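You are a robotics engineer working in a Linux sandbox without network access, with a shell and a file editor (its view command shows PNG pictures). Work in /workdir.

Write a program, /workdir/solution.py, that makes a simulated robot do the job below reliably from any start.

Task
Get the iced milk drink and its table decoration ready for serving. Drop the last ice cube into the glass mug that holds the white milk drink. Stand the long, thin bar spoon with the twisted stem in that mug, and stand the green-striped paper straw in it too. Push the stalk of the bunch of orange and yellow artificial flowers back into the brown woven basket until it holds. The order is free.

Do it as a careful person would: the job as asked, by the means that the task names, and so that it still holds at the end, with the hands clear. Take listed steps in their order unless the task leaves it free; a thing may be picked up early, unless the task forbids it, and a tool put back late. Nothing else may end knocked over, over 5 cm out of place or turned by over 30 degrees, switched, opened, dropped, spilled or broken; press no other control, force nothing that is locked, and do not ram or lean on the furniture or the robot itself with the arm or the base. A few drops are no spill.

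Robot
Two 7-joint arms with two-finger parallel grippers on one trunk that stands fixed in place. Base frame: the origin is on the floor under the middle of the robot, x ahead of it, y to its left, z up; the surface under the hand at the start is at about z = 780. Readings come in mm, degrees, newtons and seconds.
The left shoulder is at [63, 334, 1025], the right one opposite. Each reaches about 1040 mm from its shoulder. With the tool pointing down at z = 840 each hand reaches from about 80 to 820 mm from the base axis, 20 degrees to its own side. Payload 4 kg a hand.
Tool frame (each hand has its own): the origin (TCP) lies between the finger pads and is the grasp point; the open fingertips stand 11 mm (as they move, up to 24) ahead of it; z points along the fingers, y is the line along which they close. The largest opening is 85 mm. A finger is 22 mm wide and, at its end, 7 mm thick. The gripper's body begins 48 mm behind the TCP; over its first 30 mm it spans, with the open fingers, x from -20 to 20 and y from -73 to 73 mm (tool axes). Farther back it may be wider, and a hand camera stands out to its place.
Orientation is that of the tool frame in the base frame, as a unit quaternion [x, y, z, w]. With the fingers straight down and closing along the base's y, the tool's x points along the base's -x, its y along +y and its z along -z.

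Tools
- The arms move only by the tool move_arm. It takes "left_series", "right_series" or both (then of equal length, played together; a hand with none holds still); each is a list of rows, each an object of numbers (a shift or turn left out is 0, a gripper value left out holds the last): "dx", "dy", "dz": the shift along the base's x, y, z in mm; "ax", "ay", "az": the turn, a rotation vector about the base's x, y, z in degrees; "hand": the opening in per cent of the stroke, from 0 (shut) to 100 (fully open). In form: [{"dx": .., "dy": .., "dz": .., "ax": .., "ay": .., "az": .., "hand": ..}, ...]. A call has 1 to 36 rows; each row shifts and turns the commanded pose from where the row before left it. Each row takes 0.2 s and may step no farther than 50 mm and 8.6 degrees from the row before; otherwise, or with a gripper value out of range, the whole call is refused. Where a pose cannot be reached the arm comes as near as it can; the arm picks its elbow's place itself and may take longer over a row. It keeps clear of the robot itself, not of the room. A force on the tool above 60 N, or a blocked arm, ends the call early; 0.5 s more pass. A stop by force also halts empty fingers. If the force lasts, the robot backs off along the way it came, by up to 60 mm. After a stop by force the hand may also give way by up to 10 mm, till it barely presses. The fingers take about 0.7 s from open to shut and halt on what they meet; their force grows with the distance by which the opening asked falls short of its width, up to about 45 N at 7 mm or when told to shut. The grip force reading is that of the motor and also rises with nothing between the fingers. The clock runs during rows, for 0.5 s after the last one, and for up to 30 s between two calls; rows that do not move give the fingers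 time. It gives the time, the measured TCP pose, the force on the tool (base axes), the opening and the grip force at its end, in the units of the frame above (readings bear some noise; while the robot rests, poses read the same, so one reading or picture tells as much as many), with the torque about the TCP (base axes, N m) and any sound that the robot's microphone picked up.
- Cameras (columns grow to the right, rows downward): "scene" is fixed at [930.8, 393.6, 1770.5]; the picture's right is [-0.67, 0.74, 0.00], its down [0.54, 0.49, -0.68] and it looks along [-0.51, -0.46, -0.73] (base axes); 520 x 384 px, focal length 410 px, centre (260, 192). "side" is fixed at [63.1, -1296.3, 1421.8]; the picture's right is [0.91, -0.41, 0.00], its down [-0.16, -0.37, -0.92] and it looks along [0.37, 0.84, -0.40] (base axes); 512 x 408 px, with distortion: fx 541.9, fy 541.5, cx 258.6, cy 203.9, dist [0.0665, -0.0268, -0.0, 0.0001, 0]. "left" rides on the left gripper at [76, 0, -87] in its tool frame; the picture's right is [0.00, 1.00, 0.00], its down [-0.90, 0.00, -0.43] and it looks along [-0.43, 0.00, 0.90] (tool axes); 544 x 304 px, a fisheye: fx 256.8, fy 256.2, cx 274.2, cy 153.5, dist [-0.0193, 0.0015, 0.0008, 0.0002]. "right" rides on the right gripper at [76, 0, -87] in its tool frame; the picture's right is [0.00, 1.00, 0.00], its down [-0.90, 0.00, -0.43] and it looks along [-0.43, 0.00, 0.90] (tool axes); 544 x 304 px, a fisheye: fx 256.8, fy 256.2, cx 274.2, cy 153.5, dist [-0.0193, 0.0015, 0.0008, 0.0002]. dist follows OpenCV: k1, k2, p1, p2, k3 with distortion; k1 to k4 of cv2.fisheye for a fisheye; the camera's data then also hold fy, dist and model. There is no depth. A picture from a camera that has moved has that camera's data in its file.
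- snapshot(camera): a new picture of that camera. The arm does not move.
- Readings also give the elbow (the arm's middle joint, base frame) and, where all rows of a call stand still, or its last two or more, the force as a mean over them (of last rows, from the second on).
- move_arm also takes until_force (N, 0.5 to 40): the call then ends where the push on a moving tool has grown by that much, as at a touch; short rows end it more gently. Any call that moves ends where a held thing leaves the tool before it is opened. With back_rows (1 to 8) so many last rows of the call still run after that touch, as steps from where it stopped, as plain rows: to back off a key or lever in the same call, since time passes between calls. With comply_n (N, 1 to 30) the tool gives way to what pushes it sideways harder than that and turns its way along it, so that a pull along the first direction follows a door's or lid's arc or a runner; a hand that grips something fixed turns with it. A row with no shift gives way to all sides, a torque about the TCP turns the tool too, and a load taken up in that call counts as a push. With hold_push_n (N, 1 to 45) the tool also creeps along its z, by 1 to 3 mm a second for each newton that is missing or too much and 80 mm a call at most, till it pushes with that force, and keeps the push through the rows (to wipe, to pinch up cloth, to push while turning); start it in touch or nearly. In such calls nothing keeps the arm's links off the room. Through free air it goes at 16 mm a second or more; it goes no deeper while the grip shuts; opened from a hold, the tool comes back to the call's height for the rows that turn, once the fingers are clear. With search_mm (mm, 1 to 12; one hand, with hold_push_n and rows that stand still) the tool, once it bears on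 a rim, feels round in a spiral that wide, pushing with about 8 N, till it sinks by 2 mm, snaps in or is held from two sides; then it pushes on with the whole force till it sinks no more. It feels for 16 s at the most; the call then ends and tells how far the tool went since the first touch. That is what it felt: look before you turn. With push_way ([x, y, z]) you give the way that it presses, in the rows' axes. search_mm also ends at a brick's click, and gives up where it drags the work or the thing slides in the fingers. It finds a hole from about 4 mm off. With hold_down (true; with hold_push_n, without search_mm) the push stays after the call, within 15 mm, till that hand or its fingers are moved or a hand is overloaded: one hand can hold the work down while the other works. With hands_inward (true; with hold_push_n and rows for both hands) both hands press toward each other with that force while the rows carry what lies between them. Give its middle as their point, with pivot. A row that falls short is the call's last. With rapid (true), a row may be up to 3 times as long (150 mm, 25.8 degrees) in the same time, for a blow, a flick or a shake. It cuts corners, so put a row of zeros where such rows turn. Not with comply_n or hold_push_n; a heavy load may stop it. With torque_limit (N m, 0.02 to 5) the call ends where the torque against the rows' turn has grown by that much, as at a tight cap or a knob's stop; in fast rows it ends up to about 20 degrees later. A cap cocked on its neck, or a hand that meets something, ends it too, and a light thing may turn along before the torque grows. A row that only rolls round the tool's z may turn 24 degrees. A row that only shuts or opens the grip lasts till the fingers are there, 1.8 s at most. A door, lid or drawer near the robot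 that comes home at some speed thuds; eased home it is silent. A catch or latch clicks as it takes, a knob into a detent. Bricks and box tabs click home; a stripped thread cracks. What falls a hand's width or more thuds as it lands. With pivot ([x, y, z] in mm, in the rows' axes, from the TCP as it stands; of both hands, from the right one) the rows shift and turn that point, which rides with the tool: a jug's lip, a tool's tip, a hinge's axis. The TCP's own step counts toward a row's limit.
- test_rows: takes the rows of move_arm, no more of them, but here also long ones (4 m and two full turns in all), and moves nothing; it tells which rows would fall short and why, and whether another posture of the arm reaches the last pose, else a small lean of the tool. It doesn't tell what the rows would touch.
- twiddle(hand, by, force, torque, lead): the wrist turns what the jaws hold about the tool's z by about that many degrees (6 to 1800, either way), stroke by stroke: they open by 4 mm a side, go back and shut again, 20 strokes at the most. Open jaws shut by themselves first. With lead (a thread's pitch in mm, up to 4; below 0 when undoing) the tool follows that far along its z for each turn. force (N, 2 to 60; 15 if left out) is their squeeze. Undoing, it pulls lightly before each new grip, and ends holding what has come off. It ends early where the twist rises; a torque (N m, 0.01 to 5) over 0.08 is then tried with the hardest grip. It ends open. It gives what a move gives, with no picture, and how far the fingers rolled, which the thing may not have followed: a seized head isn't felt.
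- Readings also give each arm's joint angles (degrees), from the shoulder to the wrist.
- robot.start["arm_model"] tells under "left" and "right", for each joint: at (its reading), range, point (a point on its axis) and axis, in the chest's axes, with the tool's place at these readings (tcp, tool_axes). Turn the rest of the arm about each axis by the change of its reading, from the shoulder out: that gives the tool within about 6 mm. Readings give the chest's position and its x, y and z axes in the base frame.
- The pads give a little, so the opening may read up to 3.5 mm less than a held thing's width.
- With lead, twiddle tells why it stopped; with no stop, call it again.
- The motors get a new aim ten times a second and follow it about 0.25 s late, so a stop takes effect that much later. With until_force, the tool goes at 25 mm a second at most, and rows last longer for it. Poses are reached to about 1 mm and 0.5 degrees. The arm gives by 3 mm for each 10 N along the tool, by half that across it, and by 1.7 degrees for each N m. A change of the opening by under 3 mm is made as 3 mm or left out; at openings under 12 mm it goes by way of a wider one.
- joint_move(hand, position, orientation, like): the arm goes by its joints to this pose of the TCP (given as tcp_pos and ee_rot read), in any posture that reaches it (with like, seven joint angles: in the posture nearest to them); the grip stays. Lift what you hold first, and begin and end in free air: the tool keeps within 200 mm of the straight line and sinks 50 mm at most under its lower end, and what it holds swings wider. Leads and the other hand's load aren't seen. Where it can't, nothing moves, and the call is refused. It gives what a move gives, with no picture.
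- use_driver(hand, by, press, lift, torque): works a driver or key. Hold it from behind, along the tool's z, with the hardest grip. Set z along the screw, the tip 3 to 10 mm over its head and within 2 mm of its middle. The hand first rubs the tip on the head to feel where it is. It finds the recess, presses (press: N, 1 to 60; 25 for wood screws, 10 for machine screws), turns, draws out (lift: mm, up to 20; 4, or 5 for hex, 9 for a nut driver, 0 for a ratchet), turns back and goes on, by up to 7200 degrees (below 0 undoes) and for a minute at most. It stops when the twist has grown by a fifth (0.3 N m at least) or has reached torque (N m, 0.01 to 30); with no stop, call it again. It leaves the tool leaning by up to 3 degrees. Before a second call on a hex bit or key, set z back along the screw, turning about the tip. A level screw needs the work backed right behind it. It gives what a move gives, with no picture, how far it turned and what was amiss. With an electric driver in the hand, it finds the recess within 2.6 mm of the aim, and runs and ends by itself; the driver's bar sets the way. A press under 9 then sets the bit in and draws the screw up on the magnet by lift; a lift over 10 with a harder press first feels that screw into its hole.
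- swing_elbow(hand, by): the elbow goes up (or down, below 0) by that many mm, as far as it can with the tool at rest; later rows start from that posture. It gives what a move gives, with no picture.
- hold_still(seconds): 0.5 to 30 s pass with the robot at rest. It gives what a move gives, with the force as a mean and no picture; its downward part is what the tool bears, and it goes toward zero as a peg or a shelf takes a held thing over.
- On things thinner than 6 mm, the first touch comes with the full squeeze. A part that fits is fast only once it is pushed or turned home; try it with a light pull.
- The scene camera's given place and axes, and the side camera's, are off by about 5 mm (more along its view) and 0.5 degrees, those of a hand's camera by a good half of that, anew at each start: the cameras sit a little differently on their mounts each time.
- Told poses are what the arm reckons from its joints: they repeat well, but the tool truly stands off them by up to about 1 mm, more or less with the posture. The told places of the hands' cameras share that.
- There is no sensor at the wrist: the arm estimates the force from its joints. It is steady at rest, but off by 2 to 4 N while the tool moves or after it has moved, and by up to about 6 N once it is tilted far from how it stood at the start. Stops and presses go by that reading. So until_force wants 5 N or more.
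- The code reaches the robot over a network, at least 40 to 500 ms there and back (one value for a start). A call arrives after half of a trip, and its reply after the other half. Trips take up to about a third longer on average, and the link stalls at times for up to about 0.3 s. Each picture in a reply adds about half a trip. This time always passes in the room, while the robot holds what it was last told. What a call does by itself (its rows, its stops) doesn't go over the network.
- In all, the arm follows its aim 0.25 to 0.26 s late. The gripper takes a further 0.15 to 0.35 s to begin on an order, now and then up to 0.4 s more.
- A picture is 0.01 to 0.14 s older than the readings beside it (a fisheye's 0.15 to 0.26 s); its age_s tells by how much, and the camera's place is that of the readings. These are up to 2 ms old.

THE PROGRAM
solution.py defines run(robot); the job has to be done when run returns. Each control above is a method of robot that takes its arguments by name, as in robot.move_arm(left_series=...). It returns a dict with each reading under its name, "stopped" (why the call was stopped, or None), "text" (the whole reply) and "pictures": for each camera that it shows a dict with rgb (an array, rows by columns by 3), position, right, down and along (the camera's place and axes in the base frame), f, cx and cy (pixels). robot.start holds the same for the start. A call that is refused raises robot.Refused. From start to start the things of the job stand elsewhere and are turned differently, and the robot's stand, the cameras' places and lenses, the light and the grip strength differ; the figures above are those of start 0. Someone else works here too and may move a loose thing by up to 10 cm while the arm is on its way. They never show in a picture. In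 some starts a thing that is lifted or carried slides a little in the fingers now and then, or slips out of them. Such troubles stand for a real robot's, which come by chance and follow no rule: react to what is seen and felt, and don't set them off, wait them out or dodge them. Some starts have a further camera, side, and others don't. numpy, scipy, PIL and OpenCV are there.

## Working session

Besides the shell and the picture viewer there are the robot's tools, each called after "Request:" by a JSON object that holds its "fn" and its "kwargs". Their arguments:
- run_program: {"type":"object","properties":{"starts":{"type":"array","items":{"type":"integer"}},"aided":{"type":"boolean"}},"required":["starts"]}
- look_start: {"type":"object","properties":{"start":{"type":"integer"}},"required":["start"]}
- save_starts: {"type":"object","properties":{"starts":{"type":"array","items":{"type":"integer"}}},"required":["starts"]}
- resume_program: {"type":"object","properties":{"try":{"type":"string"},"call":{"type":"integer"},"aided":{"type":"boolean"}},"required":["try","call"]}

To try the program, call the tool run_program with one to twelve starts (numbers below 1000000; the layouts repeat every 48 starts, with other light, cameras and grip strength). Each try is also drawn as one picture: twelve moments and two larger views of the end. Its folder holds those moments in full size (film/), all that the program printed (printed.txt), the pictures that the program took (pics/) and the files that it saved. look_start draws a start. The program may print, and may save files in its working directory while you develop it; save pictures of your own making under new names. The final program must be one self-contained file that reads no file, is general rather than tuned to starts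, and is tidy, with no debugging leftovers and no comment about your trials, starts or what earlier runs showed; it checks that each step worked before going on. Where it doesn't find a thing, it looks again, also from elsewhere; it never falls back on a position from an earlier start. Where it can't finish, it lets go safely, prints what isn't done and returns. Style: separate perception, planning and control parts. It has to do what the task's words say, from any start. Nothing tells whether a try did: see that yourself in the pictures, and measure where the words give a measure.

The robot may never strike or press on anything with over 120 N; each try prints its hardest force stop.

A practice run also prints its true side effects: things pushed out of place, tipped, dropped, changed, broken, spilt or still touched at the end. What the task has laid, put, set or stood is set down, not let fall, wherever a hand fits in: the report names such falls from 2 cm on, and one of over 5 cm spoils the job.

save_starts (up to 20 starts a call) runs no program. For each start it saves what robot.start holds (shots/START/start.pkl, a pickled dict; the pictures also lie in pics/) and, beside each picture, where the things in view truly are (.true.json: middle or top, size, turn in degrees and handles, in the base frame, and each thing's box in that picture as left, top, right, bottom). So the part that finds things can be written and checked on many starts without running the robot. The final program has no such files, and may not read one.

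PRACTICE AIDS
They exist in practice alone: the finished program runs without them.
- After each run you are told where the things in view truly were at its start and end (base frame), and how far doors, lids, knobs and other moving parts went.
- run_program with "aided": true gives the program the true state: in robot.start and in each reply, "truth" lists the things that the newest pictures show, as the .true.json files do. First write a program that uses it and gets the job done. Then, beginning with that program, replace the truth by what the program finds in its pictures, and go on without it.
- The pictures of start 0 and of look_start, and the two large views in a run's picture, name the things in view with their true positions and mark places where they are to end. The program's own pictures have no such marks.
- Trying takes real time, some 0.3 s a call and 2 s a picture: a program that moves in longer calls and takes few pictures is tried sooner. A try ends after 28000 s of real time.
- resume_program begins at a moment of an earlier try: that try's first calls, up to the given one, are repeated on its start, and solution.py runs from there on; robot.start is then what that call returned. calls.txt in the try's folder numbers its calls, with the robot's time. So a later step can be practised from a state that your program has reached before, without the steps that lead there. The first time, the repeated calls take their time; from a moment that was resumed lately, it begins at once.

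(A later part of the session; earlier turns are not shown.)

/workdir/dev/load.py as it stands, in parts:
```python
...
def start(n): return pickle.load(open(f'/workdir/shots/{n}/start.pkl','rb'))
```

View /workdir/tmp/m.png

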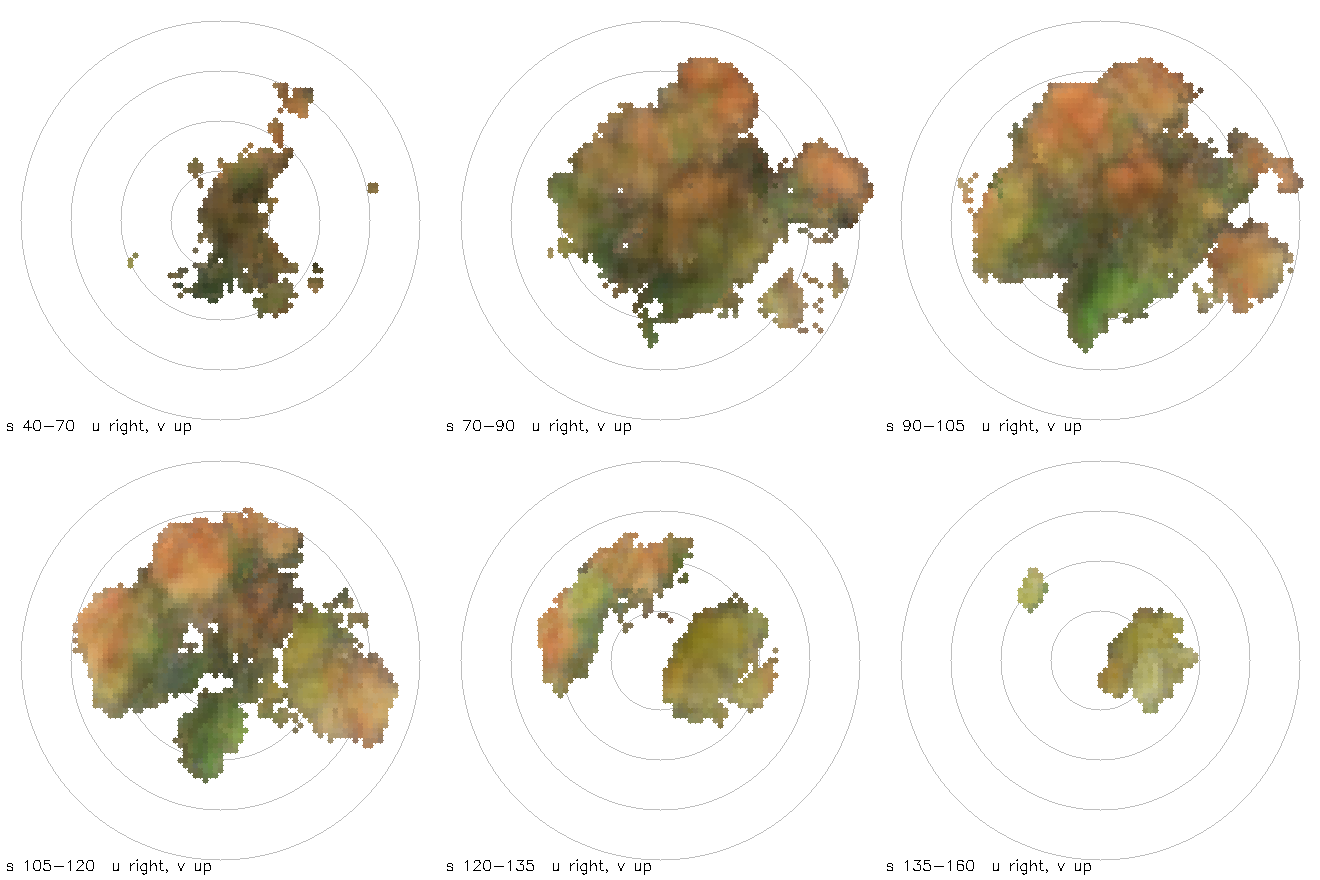

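```bash
cd /workdir && ls -la . src dev runs tmp | head -100 && cat src/a_head.py src/c_plan.py src/d_control.py
```

```text
.:
total 60
drwxr-xr-x  9 agent agent  4096 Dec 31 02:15 .
drwxr-xr-x 22 root  root   4096 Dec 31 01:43 ..
drwxr-xr-x  2 agent agent  4096 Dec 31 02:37 dev
drwxr-xr-x  2 agent agent  4096 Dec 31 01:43 pics
drwxr-xr-x 17 agent agent  4096 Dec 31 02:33 runs
drwxr-xr-x 50 agent agent  4096 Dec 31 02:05 shots
-rw-r--r--  1 agent agent 22262 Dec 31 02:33 solution.py
drwxr-xr-x  2 agent agent  4096 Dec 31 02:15 src
drwxr-xr-x  3 agent agent  4096 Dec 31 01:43 start0
drwxr-xr-x  2 agent agent  4096 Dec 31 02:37 tmp

dev:
total 76
drwxr-xr-x 2 agent agent 4096 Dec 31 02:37 .
drwxr-xr-x 9 agent agent 4096 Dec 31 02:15 ..
-rw-r--r-- 1 agent agent 3349 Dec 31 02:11 base0.py
-rw-r--r-- 1 agent agent 2078 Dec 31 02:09 cam.py
-rw-r--r-- 1 agent agent 1570 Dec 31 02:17 devtools.py
-rw-r--r-- 1 agent agent 1353 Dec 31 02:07 e1.py
-rw-r--r-- 1 agent agent 1629 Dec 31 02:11 e2.py
-rw-r--r-- 1 agent agent  900 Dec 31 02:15 e3.py
-rw-r--r-- 1 agent agent  940 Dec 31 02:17 e4.py
-rw-r--r-- 1 agent agent 1391 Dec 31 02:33 e5.py
-rw-r--r-- 1 agent agent  925 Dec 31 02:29 e6.py
-rw-r--r-- 1 agent agent  364 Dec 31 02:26 fl.py
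-rw-r--r-- 1 agent agent 1535 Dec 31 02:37 hull.py
-rw-r--r-- 1 agent agent 1930 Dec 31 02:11 kin.py
-rw-r--r-- 1 agent agent  322 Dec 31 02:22 load.py
-rw-r--r-- 1 agent agent  748 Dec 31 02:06 mont.py
-rw-r--r-- 1 agent agent  453 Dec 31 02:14 showlog.py
-rw-r--r-- 1 agent agent  624 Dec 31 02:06 summ.py
-rw-r--r-- 1 agent agent  987 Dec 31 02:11 t1.py

runs:
total 68
drwxr-xr-x 17 agent agent 4096 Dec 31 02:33 .
drwxr-xr-x  9 agent agent 4096 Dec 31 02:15 ..
drwxr-xr-x  4 agent agent 4096 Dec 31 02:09 004_start0
drwxr-xr-x  4 agent agent 4096 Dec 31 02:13 005_start0
drwxr-xr-x  4 agent agent 4096 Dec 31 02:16 006_start0
drwxr-xr-x  4 agent agent 4096 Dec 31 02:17 007_start0
drwxr-xr-x  4 agent agent 4096 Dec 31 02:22 008_start0
drwxr-xr-x  4 agent agent 4096 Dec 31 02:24 009_start0
drwxr-xr-x  4 agent agent 4096 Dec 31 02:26 010_start0
drwxr-xr-x  4 agent agent 4096 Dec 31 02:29 011_start0
drwxr-xr-x  4 agent agent 4096 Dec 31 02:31 012_start0
drwxr-xr-x  4 agent agent 4096 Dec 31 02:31 012_start1
drwxr-xr-x  4 agent agent 4096 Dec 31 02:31 012_start2
drwxr-xr-x  4 agent agent 4096 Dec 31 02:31 012_start3
drwxr-xr-x  4 agent agent 4096 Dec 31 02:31 012_start4
drwxr-xr-x  4 agent agent 4096 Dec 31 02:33 013_start0
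drwxr-xr-x  4 agent agent 4096 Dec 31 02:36 014_start0

src:
total 32
drwxr-xr-x 2 agent agent  4096 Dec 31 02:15 .
drwxr-xr-x 9 agent agent  4096 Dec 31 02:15 ..
-rw-r--r-- 1 agent agent  3160 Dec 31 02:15 a_head.py
-rw-r--r-- 1 agent agent 11588 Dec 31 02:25 c_plan.py
-rw-r--r-- 1 agent agent  4189 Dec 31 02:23 d_control.py

tmp:
total 3700
drwxr-xr-x 2 agent agent    4096 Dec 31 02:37 .
drwxr-xr-x 9 agent agent    4096 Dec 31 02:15 ..
-rw-r--r-- 1 agent agent  743264 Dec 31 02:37 hull.npy
-rw-r--r-- 1 agent agent  187803 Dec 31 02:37 m.png
-rw-r--r-- 1 agent agent 2845967 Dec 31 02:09 m2.png
"""Serve the iced milk drink: ice cube, straw and bar spoon into the mug, flowers into the basket.

Lengths are in mm, angles in degrees, forces in N; places are in the robot's base frame.
The file has four parts: geometry, perception, planning and control, followed by the job itself.
"""
import math
from dataclasses import dataclass, field

import cv2
import numpy as np
from scipy import ndimage, optimize
from scipy.spatial.transform import Rotation

TABLE = 780.0
UP = np.array([0.0, 0.0, 1.0])
HANDS = ("left", "right")
CAMERA_AT = np.array([76.0, 0.0, -87.0])
CAMERA_PITCH = 25.5


class Trouble(Exception):
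    """A step did not work out; the message says what was seen or felt."""


# ======================================================================================
# Geometry
# ======================================================================================

def unit(v):
    v = np.asarray(v, float)
    return v / np.linalg.norm(v, axis=-1, keepdims=True)


def norm(v):
    return np.linalg.norm(v, axis=-1)


def heading(azimuth, rise=0.0):
    """Unit vector with this compass direction and this angle above the horizontal."""
    a, e = math.radians(azimuth), math.radians(rise)
    return np.array([math.cos(a) * math.cos(e), math.sin(a) * math.cos(e), math.sin(e)])


def azimuth_of(v):
    return math.degrees(math.atan2(v[1], v[0]))


def angle_between(a, b):
    return math.degrees(math.acos(np.clip(unit(a) @ unit(b), -1, 1)))


def at_height(p, z):
    return np.array([p[0], p[1], z])


def turn(axis, degrees):
    return Rotation.from_rotvec(unit(axis) * degrees, degrees=True).as_matrix()


def frame(z, x):
    """Rotation matrix with this z axis, and its x axis as near to x as it can be."""
    z, x = unit(z), np.asarray(x, float)
    x = unit(x - z * (x @ z))
    return np.column_stack([x, np.cross(z, x), z])


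@dataclass
class Pose:
    p: np.ndarray
    R: np.ndarray

    @staticmethod
    def placing(local, point, R):
        """The pose with orientation R that puts a point given in tool axes at a place in the room."""
        return Pose(np.asarray(point, float) - R @ np.asarray(local, float), R)

    @staticmethod
    def looking(eye, target, top):
        """The pose that puts the hand camera at eye, aimed at target, the picture's top toward top."""
        return Pose.placing(CAMERA_AT, eye, frame(target - eye, top) @ turn([0, 1, 0], CAMERA_PITCH))

    def to_room(self, local):
        return np.asarray(local, float) @ self.R.T + self.p

    def to_tool(self, point):
        return (np.asarray(point, float) - self.p) @ self.R

    def shifted(self, by):
        return Pose(self.p + by, self.R)

    def steps_to(self, goal, shift, angle):
        """Evenly spaced poses after this one up to goal, no farther apart than shift and angle."""
        vector = Rotation.from_matrix(goal.R @ self.R.T).as_rotvec()
        count = max(1, math.ceil(norm(goal.p - self.p) / shift), math.ceil(math.degrees(norm(vector)) / angle))
        return [Pose(self.p + (goal.p - self.p) * t, Rotation.from_rotvec(vector * t).as_matrix() @ self.R)
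                for t in np.arange(1, count + 1) / count]


# ======================================================================================
# Planning
# ======================================================================================

class Arm:
    """Kinematics of one arm; every method takes many postures at once."""

    def __init__(self, model, chest, chest_axes):
        self.at = np.radians(model["at"])
        self.low, self.high = np.array(model["range"]).T
        self.points = np.array(model["point"] + [model["tcp"]]) @ chest_axes + chest
        self.axes = unit(np.array(model["axis"]) @ chest_axes)
        self.tool = (np.array(model["tool_axes"]) @ chest_axes).T
        self.skews = [np.cross(np.eye(3), axis) for axis in self.axes]
        self.shoulder = self.points[1]

    def chain(self, q):
        """Places of the joints and the TCP, the joints' axes, and the tool's orientation."""
        q = np.radians(np.atleast_2d(q)) - self.at
        sines, versines = np.sin(q)[..., None, None], 1 - np.cos(q)[..., None, None]
        rotation, points, axes = np.eye(3), [np.tile(self.points[0], (len(q), 1))], []
        for j, skew in enumerate(self.skews):
            rotation = rotation @ (np.eye(3) + sines[:, j] * skew + versines[:, j] * (skew @ skew))
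            axes.append(rotation @ self.axes[j])
            points.append(points[-1] + rotation @ (self.points[j + 1] - self.points[j]))
        return np.stack(points, 1), np.stack(axes, 1), rotation @ self.tool

    def pose(self, q):
        points, _, tool = self.chain(q)
        return Pose(points[0, -1], tool[0])

    def solve(self, p, R, q, rounds, margin):
        """Least joint motion from each posture to its pose, and whether the pose was reached."""
        for i in range(rounds + 1):
            points, axes, tool = self.chain(q)
            twist = Rotation.from_matrix(R @ tool.transpose(0, 2, 1)).as_rotvec()
            miss = np.hstack([(p - points[:, -1]) / 300, twist])
            if i == rounds:
                return q, norm(miss) < 0.004
            jacobian_t = np.concatenate([np.cross(axes, points[:, -1:] - points[:, :-1]) / 300, axes], 2)
            damping = (1e-4 + 0.05 * norm(miss) ** 2)[:, None, None] * np.eye(6)
            step = jacobian_t @ np.linalg.solve(jacobian_t.transpose(0, 2, 1) @ jacobian_t + damping, miss[..., None])
            q = np.clip(q + np.degrees(step[..., 0]), self.low + margin, self.high - margin)

    def slack(self, q):
        """Distance to the nearest joint limit."""
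        return np.minimum(q - self.low, self.high - q).min(-1)


def hand_balls(opening):
    """Balls (x, y, z, radius in tool axes) that cover the hand, its camera and the wrist."""
    side = opening / 2
    pairs = [(0, side + 3, 11, 12), (0, side + 6, -10, 14), (0, side + 12, -32, 22), (0, side / 3 + 41, -64, 23),
             (58, 28, -160, 24)]
    singles = [(0, 0, -80, 40), (0, 0, -120, 44), (0, 0, -165, 48), (0, 0, -215, 48), (0, 0, -265, 48),
               (84, 0, -100, 23), (55, 0, -118, 16), (-42, 0, -105, 27)]
    return np.array(pairs + [(x, -y, z, r) for x, y, z, r in pairs] + singles, float)


def rod_balls(a, b, radius):
    """Balls along the line from a to b."""
    count = max(2, math.ceil(norm(np.subtract(b, a)) / max(radius, 15)) + 1)
    return np.column_stack([np.linspace(a, b, count), np.full(count, radius)])


@dataclass
class Room:
    """What one arm has to keep clear of, and what it carries."""
    other_arm: np.ndarray
    things: np.ndarray
    load: np.ndarray = field(default_factory=lambda: np.zeros((0, 4)))
    opening: float = 85.0


class Planner:
    """Chooses postures and finds ways between them."""

    CRUISE = TABLE + 160
    UNSEEN = TABLE + 80
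    STAND = TABLE - 35
    CEILING = TABLE + 680
    FARTHEST = 1060.0
    LINK_RADIUS = 55.0
    POST_RADIUS = 35.0
    WEIGHTS = np.array([1.0, 1.0, 0.7, 0.7, 0.6, 0.6, 0.5])

    def __init__(self, start):
        chest, axes = np.array(start["chest position"]), np.array(start["chest axes"])
        self.arms = {hand: Arm(start["arm_model"][hand], chest, axes) for hand in HANDS}
        self.random = np.random.default_rng(0)

    def balls(self, hand, q, opening=85.0, load=np.zeros((0, 4))):
        """Centres and radii of the balls of the links, the hand and the load, and how many are of the links."""
        points, _, tool = self.arms[hand].chain(q)
        shoulder, elbow, wrist = points[:, 1:2], points[:, 3:4], points[:, 5:6]
        links = np.concatenate([shoulder + (elbow - shoulder) * np.linspace(0, 1, 7)[:, None],
                                elbow + (wrist - elbow) * np.linspace(0.2, 1, 5)[:, None]], 1)
        local = np.vstack([hand_balls(opening), load])
        carried = local[:, :3] @ tool.transpose(0, 2, 1) + points[:, -1:]
        radii = np.concatenate([np.full(links.shape[1], self.LINK_RADIUS), local[:, 3]])
        return np.concatenate([links, carried], 1), radii, links.shape[1]

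    def column(self, hand):
        shoulder = self.arms[hand].shoulder
        return rod_balls(at_height(shoulder, self.STAND), shoulder, self.LINK_RADIUS)

    def whole_arm(self, hand, q, load=np.zeros((0, 4))):
        centres, radii, _ = self.balls(hand, q, load=load)
        return np.vstack([np.column_stack([centres[0], radii]), self.column(hand)])

    def gap(self, hand, q, room, cruising):
        """Least free space of each posture; only a cruising hand has to stay above all that stands on the table."""
        centres, radii, links = self.balls(hand, q, room.opening, room.load)
        lowest, over_table = centres[..., 2] - radii, centres[..., 0] + radii > 200
        floor = np.full(len(radii), self.CRUISE if cruising else self.UNSEEN)
        if not cruising:
            floor[links:] = np.where(np.vstack([hand_balls(0), room.load])[:, 2] > -200, -np.inf, self.UNSEEN - 20)

        def apart(part, balls):
            if not len(balls):
                return np.full(len(centres), np.inf)
            offsets = centres[:, part, None] - balls[..., :3]
            return (norm(offsets) - radii[part, None] - balls[..., 3]).min((1, 2))

        upper_arm = np.concatenate([centres[:, None, :6], np.full((len(centres), 1, 6, 1), self.LINK_RADIUS)], -1)
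        return np.min([(lowest - np.where(over_table, floor, self.STAND + 20)).min(1),
                       self.CEILING - centres[:, links, 2],
                       (self.FARTHEST - centres[..., 0] - radii).min(1) + (0 if cruising else 100),
                       (norm(centres[..., :2]) - radii - self.POST_RADIUS).min(1) - 25,
                       apart(slice(None), room.other_arm) - 35,
                       apart(slice(None) if cruising else slice(len(radii) - len(room.load)), room.things),
                       apart(slice(links - 2, None), self.column(hand)) - 20,
                       apart(slice(links, None), upper_arm) - 15], 0)

    def follow(self, hand, q, paths, room):
        """Least joint slack and least free space when each posture is led along its list of poses by rows."""
        arm, length = self.arms[hand], max(map(len, paths))
        slack, gap = arm.slack(q), np.full(len(q), np.inf)
        for i in range(length):
            poses = [path[min(i, len(path) - 1)] for path in paths]
            q, reached = arm.solve(np.array([s.p for s in poses]), np.array([s.R for s in poses]), q, 4, 0)
            slack = np.where(reached, np.minimum(slack, arm.slack(q)), -1)
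            gap = np.minimum(gap, self.gap(hand, q, room, False))
        return q, slack, gap

    def choose(self, hand, q_now, options, room, tries=600):
        """Ranks (option, posture) pairs. An option is (cost, poses): the arm cruises to the first pose and goes
        through the others by rows."""
        arm = self.arms[hand]
        each = max(6, tries // len(options))
        index = np.repeat(np.arange(len(options)), each)
        seeds = self.random.uniform(arm.low + 15, arm.high - 15, (len(index), 7))
        seeds[::each] = q_now
        seeds[1::each] = q_now + self.random.normal(0, 25, (len(options), 7))
        first = [poses[0] for _, poses in options]
        q, reached = arm.solve(np.array([s.p for s in first])[index], np.array([s.R for s in first])[index],
                               seeds, 30, 4)
        q, index = q[reached], index[reached]
        if len(q):
            clear = self.gap(hand, q, room, True) > 0
            q, index = q[clear], index[clear]
        if not len(q):
            return []
        paths = {i: self.rows_of(options[i][1]) for i in set(index)}
        _, slack, gap = self.follow(hand, q, [paths[i] for i in index], room)
        elbow = arm.chain(q)[0][:, 3, 2]
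        cost = (np.array([options[i][0] for i in index]) + 0.25 * norm((q - q_now) * self.WEIGHTS)
                + 4 * np.maximum(0, 18 - slack) + 3 * np.maximum(0, 25 - gap) + 0.1 * np.maximum(0, 1200 - elbow))
        return [(index[k], q[k], cost[k]) for k in np.argsort(cost) if slack[k] > 2 and gap[k] > 0]

    @staticmethod
    def rows_of(poses):
        return poses[:1] + [step for a, b in zip(poses, poses[1:]) for step in a.steps_to(b, 30, 8)]

    def route(self, hand, start, goal, room):
        """Postures between which the joints can turn evenly without touching anything, or None."""
        arm = self.arms[hand]
        least = min(0.0, self.gap(hand, start, room, True)[0] - 1)

        def free(a, b):
            count = int(np.abs(b - a).max() / 3) + 2
            return self.gap(hand, np.linspace(a, b, count), room, True).min() >= least

        if free(start, goal):
            return [start, goal]
        trees = [[start], [goal]]
        parents = [[None], [None]]

        def grow(side, target):
            near = int(np.argmin(norm((np.array(trees[side]) - target) * self.WEIGHTS)))
            way = target - trees[side][near]
            new = trees[side][near] + way * min(1, 40 / max(norm(way), 1e-6))
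            if not free(trees[side][near], new):
                return None
            trees[side].append(new)
            parents[side].append(near)
            return new

        def branch(side):
            nodes, i = [], len(trees[side]) - 1
            while i is not None:
                nodes.append(trees[side][i])
                i = parents[side][i]
            return nodes

        for i in range(400):
            target = start + (goal - start) * self.random.random() + self.random.normal(0, 20 + i / 5, 7)
            new = grow(i % 2, np.clip(target, arm.low + 5, arm.high - 5))
            met = new
            while met is not None:
                met = grow(1 - i % 2, new)
                if met is not None and np.allclose(met, new):
                    return self.shortened(branch(0)[::-1] + branch(1)[1:], free)
        return None

    @staticmethod
    def shortened(path, free):
        short, i = [path[0]], 0
        while i < len(path) - 1:
            i = next(j for j in range(len(path) - 1, i, -1) if j == i + 1 or free(path[i], path[j]))
            short.append(path[i])
        return short

    def hops(self, hand, path):
        """Cuts a route into pieces over which the tool stays near its straight line."""
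        arm, cut = self.arms[hand], []

        def split(a, b):
            track = arm.chain(np.linspace(a, b, 9))[0][:, -1]
            if np.abs(b - a).max() > 60 or norm(track - np.linspace(track[0], track[-1], 9)).max() > 35:
                split(a, (a + b) / 2)
                split((a + b) / 2, b)
            else:
                cut.append(b)

        for a, b in zip(path, path[1:]):
            split(a, b)
        return cut


# ======================================================================================
# Control
# ======================================================================================

class Robot:
    """Moves the arms, keeps the latest readings and knows what each hand carries."""

    STROKE = 85.0

    def __init__(self, robot):
        self.robot = robot
        self.reading = robot.start
        self.planner = Planner(robot.start)
        self.aim = {hand: self.pose(hand) for hand in HANDS}
        self.load = {hand: np.zeros((0, 4)) for hand in HANDS}

    def pose(self, hand):
        rotation = Rotation.from_quat(self.reading[hand + "_ee_rot"]).as_matrix()
        return Pose(np.array(self.reading[hand + "_tcp_pos"]), rotation)

    def joints(self, hand):
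        return np.array(self.reading[hand + "_joint angles"])

    def width(self, hand):
        return self.reading[hand + "_width"]

    def force(self, hand):
        return np.array(self.reading[hand + "_wrist_force"])

    def room(self, hand, things, opening=None):
        other = other_hand(hand)
        return Room(self.planner.whole_arm(other, self.joints(other), self.load[other]), things, self.load[hand],
                    self.width(hand) if opening is None else opening)

    def send(self, hand, rows, **options):
        self.reading = self.robot.move_arm(**{hand + "_series": rows}, **options)
        trace("rows", hand, len(rows), options, self.reading)  # DEV
        return self.reading["stopped"]

    def move(self, hand, *goals, step=30.0, **options):
        """Leads the tool through the poses by rows; gives the reason if it was stopped."""
        poses = [self.aim[hand]]
        for goal in goals:
            poses += poses[-1].steps_to(goal, step, min(8.0, step / 3))
        rows = []
        for a, b in zip(poses, poses[1:]):
            values = np.concatenate([b.p - a.p, Rotation.from_matrix(b.R @ a.R.T).as_rotvec(degrees=True)])
            rows.append(dict(zip(("dx", "dy", "dz", "ax", "ay", "az"), map(float, values))))
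        for first in range(0, len(rows), 36):
            stopped = self.send(hand, rows[first:first + 36], **options)
            if stopped:
                self.aim[hand] = self.pose(hand)
                return stopped
        self.aim[hand] = poses[-1]
        return None

    def grip(self, hand, opening):
        self.send(hand, [{"hand": float(np.clip(100 * opening / self.STROKE, 0, 100))}])
        return self.width(hand)

    def hop(self, hand, q):
        """Goes to a nearby posture by the joints, or by rows where that is refused; tells whether it got there."""
        goal = self.planner.arms[hand].pose(q)
        try:
            self.reading = self.robot.joint_move(hand=hand, position=goal.p.tolist(), like=q.tolist(),
                                                 orientation=Rotation.from_matrix(goal.R).as_quat().tolist())
            trace("hop", hand, np.abs(self.joints(hand) - q).max().round(1), "", self.reading)  # DEV
            self.aim[hand] = self.pose(hand) if self.reading["stopped"] else goal
        except self.robot.Refused:
            trace("refused")  # DEV
            self.move(hand, goal)
        return np.abs(self.joints(hand) - q).max() < 20 and norm(self.pose(hand).p - goal.p) < 10

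    def travel(self, hand, options, things, opening=None):
        """Cruises to the first pose of the best option that can be reached, and gives that option's number."""
        for _ in range(4):
            ranked = self.planner.choose(hand, self.joints(hand), options, self.room(hand, things, opening))
            trace("ranked", hand, len(options), [(int(i), round(c)) for i, _, c in ranked[:4]])  # DEV
            for index, posture, _ in ranked[:5]:
                path = self.planner.route(hand, self.joints(hand), posture, self.room(hand, things))
                if path is None:
                    continue
                if all(self.hop(hand, q) for q in self.planner.hops(hand, path)):
                    return index
                break
        raise Trouble(f"the {hand} arm finds no way to where it is needed")


def other_hand(hand):
    return HANDS[1 - HANDS.index(hand)]
```

```bash
cd /workdir && cat dev/devtools.py dev/fl.py dev/cam.py dev/mont.py dev/showlog.py dev/load.py
```

```text
import pickle, time, os
LOG=[]
def trace(*a):
    if a and isinstance(a[-1],dict) and 'clock' in a[-1]:
        r=a[-1]; h=a[1]
        extra=[l for l in r['text'].split('\n') if not l.startswith(('left_','right_','chest','clock','left joints','right joints'))]
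        print(f"[{r['clock']:.1f}]",*[x for x in a[:-1] if x not in ('',{})],'p',r[h+'_tcp_pos'],'q',[round(x) for x in r[h+'_joint angles']],'F',r[h+'_wrist_force'],'w',r[h+'_width'],r[h+'_grip_force'],*extra)
    else: print('   ',*a)
def truth(r):
    T={}
    for x in r.get('truth',[]):
        if 'centre' in x: T[x['name']]=x
        else: T[x['name']+'_top']=x
    return T
def snap(bot,c,tag=''):
    r=bot.robot.snapshot(camera=c); LOG.append((tag,c,r)); pickle.dump(LOG,open('log.pkl','wb')); return r
def tell(r,*names):
    T=truth(r)
    for n,t in T.items():
        if any(k in n for k in names): print('    TRUTH',n,t.get('centre',t.get('top')),t.get('yaw'),t.get('tilt'))
NONE=np.zeros((0,4))
def fixstart(robot):
    if 'arm_model' not in robot.start: robot.start['arm_model']=pickle.load(open('/workdir/shots/0/start.pkl','rb'))['arm_model']
def why(bot,hand,q):
    a=bot.pose(hand); b=bot.planner.arms[hand].pose(q)
    v=np.concatenate([b.p-a.p,Rotation.from_matrix(b.R@a.R.T).as_rotvec(degrees=True)])
    r=bot.robot.test_rows(**{hand+'_series':[dict(zip(("dx","dy","dz","ax","ay","az"),map(float,v)))]})
    P=bot.planner.arms[hand].chain(q)[0][0]
    return f"q {np.round(q)} p {np.round(b.p)} z {np.round(b.R[:,2],2)} elbow {np.round(P[3])} wrist {np.round(P[5])} :: {r['text']}"
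def flower_truth(T):
    t=T['artificial flower bunch']; c=np.array(t['centre'])
    tip=c+[402.65-428,253.7-204,784.0-836]
    return tip, heading(-54.6,35)
def flower_grasp(tip,a,s,phi,psi=0,zt=17):
    out=turn(a,psi)@unit(UP-a*(UP@a))
    z=-(out*math.cos(math.radians(phi))+a*math.sin(math.radians(phi)))
    return Pose.placing([0,0,zt],tip+a*s,frame(z,-a))
import numpy as np, cv2, json, pickle
from PIL import Image, ImageDraw
class View:
    def __init__(s,p):
        s.rgb=p['rgb']; s.c=np.array(p['position'],float)
        M=np.column_stack([p['right'],p['down'],p['along']]); U,_,Vt=np.linalg.svd(M); s.R=U@Vt
        s.f=np.array([p['f'],p.get('fy',p['f'])]); s.pp=np.array([p['cx'],p['cy']]); s.model=p.get('model'); s.k=np.array(p.get('dist',[0]*5),float)
    def project(s,P):
        Q=(np.asarray(P,float)-s.c)@s.R
        r=np.hypot(Q[...,0],Q[...,1])+1e-9
        if s.model=='fisheye':
            t=np.arctan2(r,Q[...,2]); t2=t*t; k=s.k
            d=t*(1+t2*(k[0]+t2*(k[1]+t2*(k[2]+t2*k[3]))))
        else:
            t=r/Q[...,2]; t2=t*t; d=t*(1+t2*(s.k[0]+t2*s.k[1]))
        return Q[...,:2]*(d/r)[...,None]*s.f+s.pp
    def ray(s,uv):
        m=(np.asarray(uv,float)-s.pp)/s.f; d=np.linalg.norm(m,axis=-1)+1e-12; t=d.copy(); k=s.k
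        for _ in range(8):
            t2=t*t
            t=d/(1+t2*(k[0]+t2*(k[1]+t2*(k[2]+t2*k[3])))) if s.model=='fisheye' else d/(1+t2*(k[0]+t2*k[1]))
        if s.model!='fisheye': t=np.arctan(t)
        return np.concatenate([m*(np.sin(t)/d)[...,None],np.cos(t)[...,None]],-1)@s.R.T
    def on(s,uv,z):
        r=s.ray(uv); return s.c+r*((z-s.c[2])/r[...,2])[...,None]
def tri(obs):
    A=np.zeros((3,3)); b=np.zeros(3)
    for v,uv in obs:
        r=v.ray(uv); M=np.eye(3)-np.outer(r,r); A+=M; b+=M@v.c
    P=np.linalg.solve(A,b); return P,[np.round(v.project(P)-uv,1) for v,uv in obs]
def crop(v,uv,r=50,sc=6,gamma=1.0,grid=True):
    x0,y0=int(uv[0]-r),int(uv[1]-r)
    a=((v.rgb/255.)**gamma*255).astype(np.uint8)
    im=Image.fromarray(a).crop((x0,y0,x0+2*r,y0+2*r)).resize((2*r*sc,2*r*sc),Image.BICUBIC)
    d=ImageDraw.Draw(im)
    if grid:
      for x in range((x0//10+1)*10,x0+2*r,10): d.line([((x-x0+.5)*sc,0),((x-x0+.5)*sc,6)],fill='yellow'); d.text(((x-x0)*sc-5,7),str(x),fill='yellow')
      for y in range((y0//10+1)*10,y0+2*r,10): d.line([(0,(y-y0+.5)*sc),(6,(y-y0+.5)*sc)],fill='yellow'); d.text((8,(y-y0)*sc-3),str(y),fill='yellow')
    return np.array(im)
import sys, numpy as np
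from PIL import Image, ImageDraw
def mont(files, out, cols=3, scale=1.0, labels=None):
    ims=[Image.open(f).convert('RGB') if isinstance(f,str) else Image.fromarray(f) for f in files]
    ims=[im.resize((int(im.width*scale),int(im.height*scale)),Image.LANCZOS) for im in ims]
    w=max(i.width for i in ims); h=max(i.height for i in ims)
    rows=(len(ims)+cols-1)//cols
    M=Image.new('RGB',(w*cols,h*rows))
    for k,im in enumerate(ims):
        if labels: ImageDraw.Draw(im).text((3,3),str(labels[k]),fill=(255,255,0))
        M.paste(im,((k%cols)*w,(k//cols)*h))
    M.save(out)
if __name__=='__main__':
    mont(sys.argv[4:],sys.argv[1],int(sys.argv[2]),float(sys.argv[3]),[a.split('/')[-1] for a in sys.argv[4:]])
import pickle,sys,glob
sys.path.insert(0,'dev')
from mont import mont
import numpy as np
d=glob.glob(f'runs/{sys.argv[1]}*')[0]
L=pickle.load(open(d+'/log.pkl','rb'))
print([(k,t,c) for k,(t,c,r) in enumerate(L)])
idx=eval(sys.argv[2]); L=[L[i] for i in idx]
g=float(sys.argv[5]) if len(sys.argv)>5 else 1
mont([((r['pictures'][c]['rgb']/255.)**g*255).astype(np.uint8) for t,c,r in L],'tmp/m.png',int(sys.argv[3]),float(sys.argv[4]),[t for t,c,r in L])
import glob,sys
sys.path.insert(0,'/workdir/dev')
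for f in sorted(glob.glob('/workdir/src/*.py')): exec(compile(open(f).read(),f,'exec'))
exec(open('/workdir/dev/devtools.py').read())
np.set_printoptions(precision=2,suppress=True,linewidth=200)
def start(n): return pickle.load(open(f'/workdir/shots/{n}/start.pkl','rb'))
```

View /workdir/start0/pics/000_scene.png

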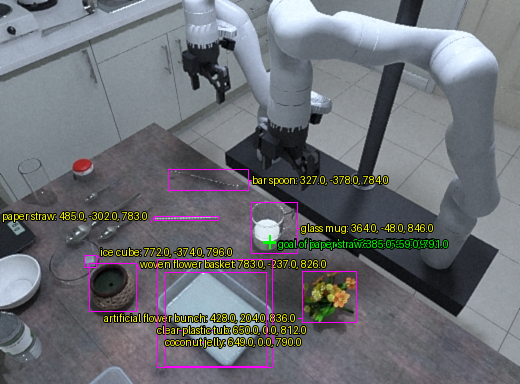

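```bash
cd /workdir && cat dev/e5.py dev/e6.py dev/hull.py; cat shots/0/pics/000_scene.true.json | head -c 5000; python -c "
import pickle
s=pickle.load(open('shots/0/start.pkl','rb'))
print(s.keys()); print(s['text'])
"
```

```text
def run(robot):
    global trace
    fixstart(robot); bot=Robot(robot); T=truth(robot.start)
    tr=trace; trace=lambda *a:None
    tip,a=flower_truth(T)
    G=flower_grasp(tip,a,28,0,0,12)
    back=G.shifted(-G.R[:,2]*60-a*5)
    hov=back.shifted([-20,30,130])
    bot.grip('left',25)
    bot.travel('left',[(0,[hov,back,G,G.shifted(UP*200)])],NONE)
    bot.move('left',back)
    bot.move('left',G.shifted(-a*5),G,step=10)
    bot.grip('left',0)
    bot.move('left',G.shifted(UP*200),step=10); tell(snap(bot,'left','up'),'bunch')
    bot.load['left']=np.array([[-75,0,12,85.]])
    c=np.array([560,0,1060.])
    for az,views in ((-120,[(-120,20),(-150,60),(-60,20)]),(-60,[(-120,20),(-150,60),(-160,15),(-120,-5)]),(0,[(-130,20),(-150,85),(-90,45),(-120,0)])):
        try: bot.travel('left',[(0,[Pose.placing([0,0,12],c,frame(heading(az),-UP))])],NONE)
        except Trouble: print('no',az); continue
        lp=bot.pose('left')
        for k,(vaz,el) in enumerate(views):
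            t=c+[0,0,70]
            try: bot.travel('right',[(abs(r)/3,[Pose.looking(t+heading(vaz,el)*290,t-heading(vaz,el+90)*30,turn(heading(vaz,el),r)@heading(vaz,el+90))]) for r in (-90,-60,-30,0,30,60,90)],NONE)
            except Trouble: print('no view',az,vaz,el); continue
            r=snap(bot,'right',f'{az} {vaz} {el}'); r['lp']=(lp.p,lp.R); tell(r,'bunch')
    pickle.dump(LOG,open('log.pkl','wb'))
def run(robot):
    global trace
    fixstart(robot); bot=Robot(robot); T=truth(robot.start)
    tr=trace; trace=lambda *a:None
    tip,a=flower_truth(T)
    x=round(robot.start['left_tcp_pos'][0])
    s,zt={458:(38,17),436:(38,17),450:(38,5),444:(28,10),369:(46,10)}[x]
    G=flower_grasp(tip,a,s,0,0,zt)
    back=G.shifted(-G.R[:,2]*60-a*15)
    hov=back.shifted([-20,30,130])
    bot.grip('left',25)
    bot.travel('left',[(0,[hov,back,G,G.shifted(UP*200)])],NONE)
    bot.move('left',back)
    bot.move('left',G.shifted(-a*15),G,step=10)
    o=f's {s} zt {zt}: '
    def rec():
        t=truth(snap(bot,'left'))['artificial flower bunch']
        return f"[{t['centre'][2]:.0f} {t['yaw']:.0f} {t['tilt']} w{bot.width('left')}] "
    o+=rec()
    bot.grip('left',0); o+=rec()
    for h in (10,20,40,80,160):
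        bot.move('left',G.shifted(UP*h),step=10); o+=rec()
    robot.hold_still(seconds=5); o+=rec()
    print(o)
exec(open('dev/load.py').read())
from cam import *; from mont import mont
L=pickle.load(open(glob.glob('runs/014*/log.pkl')[0],'rb'))
# flower frame: u = out at psi=0 (-z tool), s = -x tool ; v = s x u
g=np.mgrid[-110:111:2.5,-110:111:2.5,40:160:2.5].reshape(3,-1).T
tool=np.column_stack([28-g[:,2], -g[:,1], 12-g[:,0]])
votes=np.zeros(len(g)); seen=np.zeros(len(g)); col=np.zeros((len(g),3))
for t,c,r in L[1:]:
    v=View(r['pictures'][c]); P=Pose(*r['lp'])
    im=cv2.GaussianBlur(v.rgb.astype(np.float32),(0,0),.7)+8
    m=((np.maximum(im[...,0],im[...,1])-im[...,2])/im.max(2)>.22)|((im[...,1]-im[...,0])/im.max(2)>.1)
    m=cv2.dilate(m.astype(np.uint8),np.ones((3,3)))
    dark=im.max(2)<60
    u=np.round(v.project(P.to_room(tool))).astype(int); ok=(u[:,0]>=0)&(u[:,0]<544)&(u[:,1]>=0)&(u[:,1]<304)
    u=np.clip(u,0,[543,303]); mm=m[u[:,1],u[:,0]]>0; dk=dark[u[:,1],u[:,0]]
    votes+=ok&mm; seen+=ok&(mm|~dk); col+=im[u[:,1],u[:,0]]*mm[:,None]
keep=(seen-votes<=1)&(votes>=8)
H=g[keep]; C=col[keep]/votes[keep,None]
np.save('tmp/hull.npy',H); print(len(H),H.min(0),H.max(0))
ims=[];lab=[]
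for a,b in ((40,70),(70,90),(90,105),(105,120),(120,135),(135,160)):
    im=np.full((440,440,3),255,np.uint8)
    for R in (25,50,75,100): cv2.circle(im,(220,220),R*2,(190,190,190),1)
    k=(H[:,2]>=a)&(H[:,2]<b)
    for p,cc in zip(H[k],C[k]): cv2.circle(im,(int(220+2*p[0]),int(220-2*p[1])),3,tuple(float(x) for x in cc),-1)
    cv2.putText(im,f's {a}-{b}  u right, v up',(5,430),0,.5,(0,0,0)); ims.append(im)
mont(ims,'tmp/m.png',3)
{"time_s": 0.0, "things": [{"name": "ice cube", "centre": [772.0, -374.0, 796.0], "size": [25.0, 25.0, 22.0], "yaw": 143.0, "tilt": 0, "foot_top_z": [785.0, 807.0], "box": [84, 255, 96, 267]}, {"name": "glass mug", "centre": [364.0, -48.0, 846.0], "size": [137.0, 88.0, 132.0], "yaw": 153.0, "tilt": 0, "foot_top_z": [780.0, 912.0], "box": [251, 202, 297, 253]}, {"name": "bar spoon", "centre": [327.0, -378.0, 784.0], "size": [290.0, 24.0, 7.0], "yaw": 113.0, "tilt": 0, "foot_top_z": [780.0, 787.0], "handles": [[344.0, -418.0, 783.0]], "box": [168, 169, 248, 190]}, {"name": "glass mug", "top": [385.0, -59.0, 791.0], "size": [51.0, 51.0], "yaw": 153.0}, {"name": "paper straw", "centre": [485.0, -302.0, 783.0], "size": [197.0, 6.0, 6.0], "yaw": -46.0, "tilt": 0, "foot_top_z": [780.0, 786.0], "box": [154, 216, 218, 220]}, {"name": "woven flower basket", "centre": [783.0, -237.0, 826.0], "size": [111.0, 111.0, 93.0], "yaw": 39.0, "tilt": 0, "foot_top_z": [780.0, 873.0], "box": [89, 263, 136, 311]}, {"name": "artificial flower bunch", "centre": [428.0, 204.0, 836.0], "size": [133.0, 173.0, 150.0], "yaw": -138.0, "tilt": 55, "foot_top_z": [715.0, 957.0], "box": [302, 271, 356, 322]}, {"name": "clear plastic tub", "centre": [650.0, 0.0, 812.0], "size": [251.0, 178.0, 64.0], "yaw": -88.0, "tilt": 0, "foot_top_z": [780.0, 844.0], "box": [157, 259, 272, 367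]}, {"name": "coconut jelly", "centre": [649.0, 0.0, 790.0], "corners": [[724.0, -103.0, 797.0], [715.0, 109.0, 797.0], [576.0, 103.0, 797.0], [585.0, -109.0, 797.0]], "top_z": 797.0, "box": [165, 272, 266, 366]}]}dict_keys(['stopped', 'text', 'clock', 'left_tcp_pos', 'left_ee_rot', 'left_wrist_force', 'left_wrist_torque', 'left_width', 'left_grip_force', 'left_joint angles', 'left_elbow', 'right_tcp_pos', 'right_ee_rot', 'right_wrist_force', 'right_wrist_torque', 'right_width', 'right_grip_force', 'right_joint angles', 'right_elbow', 'chest position', 'chest axes', 'pictures', 'arm_model'])
clock: 0.0
left_tcp_pos: [457.8, 43.5, 1186.9]
left_ee_rot: [0.0, 1.0, 0.0, 0.0]
left_wrist_force: [0.0, 0.0, 0.0]
left_wrist_torque: [0.0, 0.0, 0.0]
left_width: 85.2
left_grip_force: 0.1
left_joint angles: [33.8, 27.2, -4.0, 44.9, 1.9, 108.0, 143.2]
left_elbow: [222.3, 228.0, 1399.2]
right_tcp_pos: [349.0, -299.3, 1172.0]
right_ee_rot: [0.001, 1.0, 0.0, 0.0]
right_wrist_force: [0.0, 0.0, 0.0]
right_wrist_torque: [0.0, 0.0, 0.0]
right_width: 85.2
right_grip_force: 0.1
right_joint angles: [111.4, -30.2, 61.1, 87.7, 27.3, 106.2, 134.2]
right_elbow: [143.0, -518.9, 1391.1]
chest position: [0.0, 0.0, 1024.8]
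chest axes: [[1.0, -0.0002, 0.0], [0.0002, 1.0, 0.0], [0.0, 0.0, 1.0]]
```

```bash
cd /workdir && rm -f tmp/m.png && python dev/showlog.py 014 "range(len(L))" 3 1.0 0.8
```

```text
[(0, 'up', 'left'), (1, '-120 -120 20', 'right'), (2, '-120 -150 60', 'right'), (3, '-120 -60 20', 'right'), (4, '-60 -120 20', 'right'), (5, '-60 -150 60', 'right'), (6, '-60 -160 15', 'right'), (7, '-60 -120 -5', 'right'), (8, '0 -130 20', 'right'), (9, '0 -150 85', 'right'), (10, '0 -90 45', 'right'), (11, '0 -120 0', 'right')]
```

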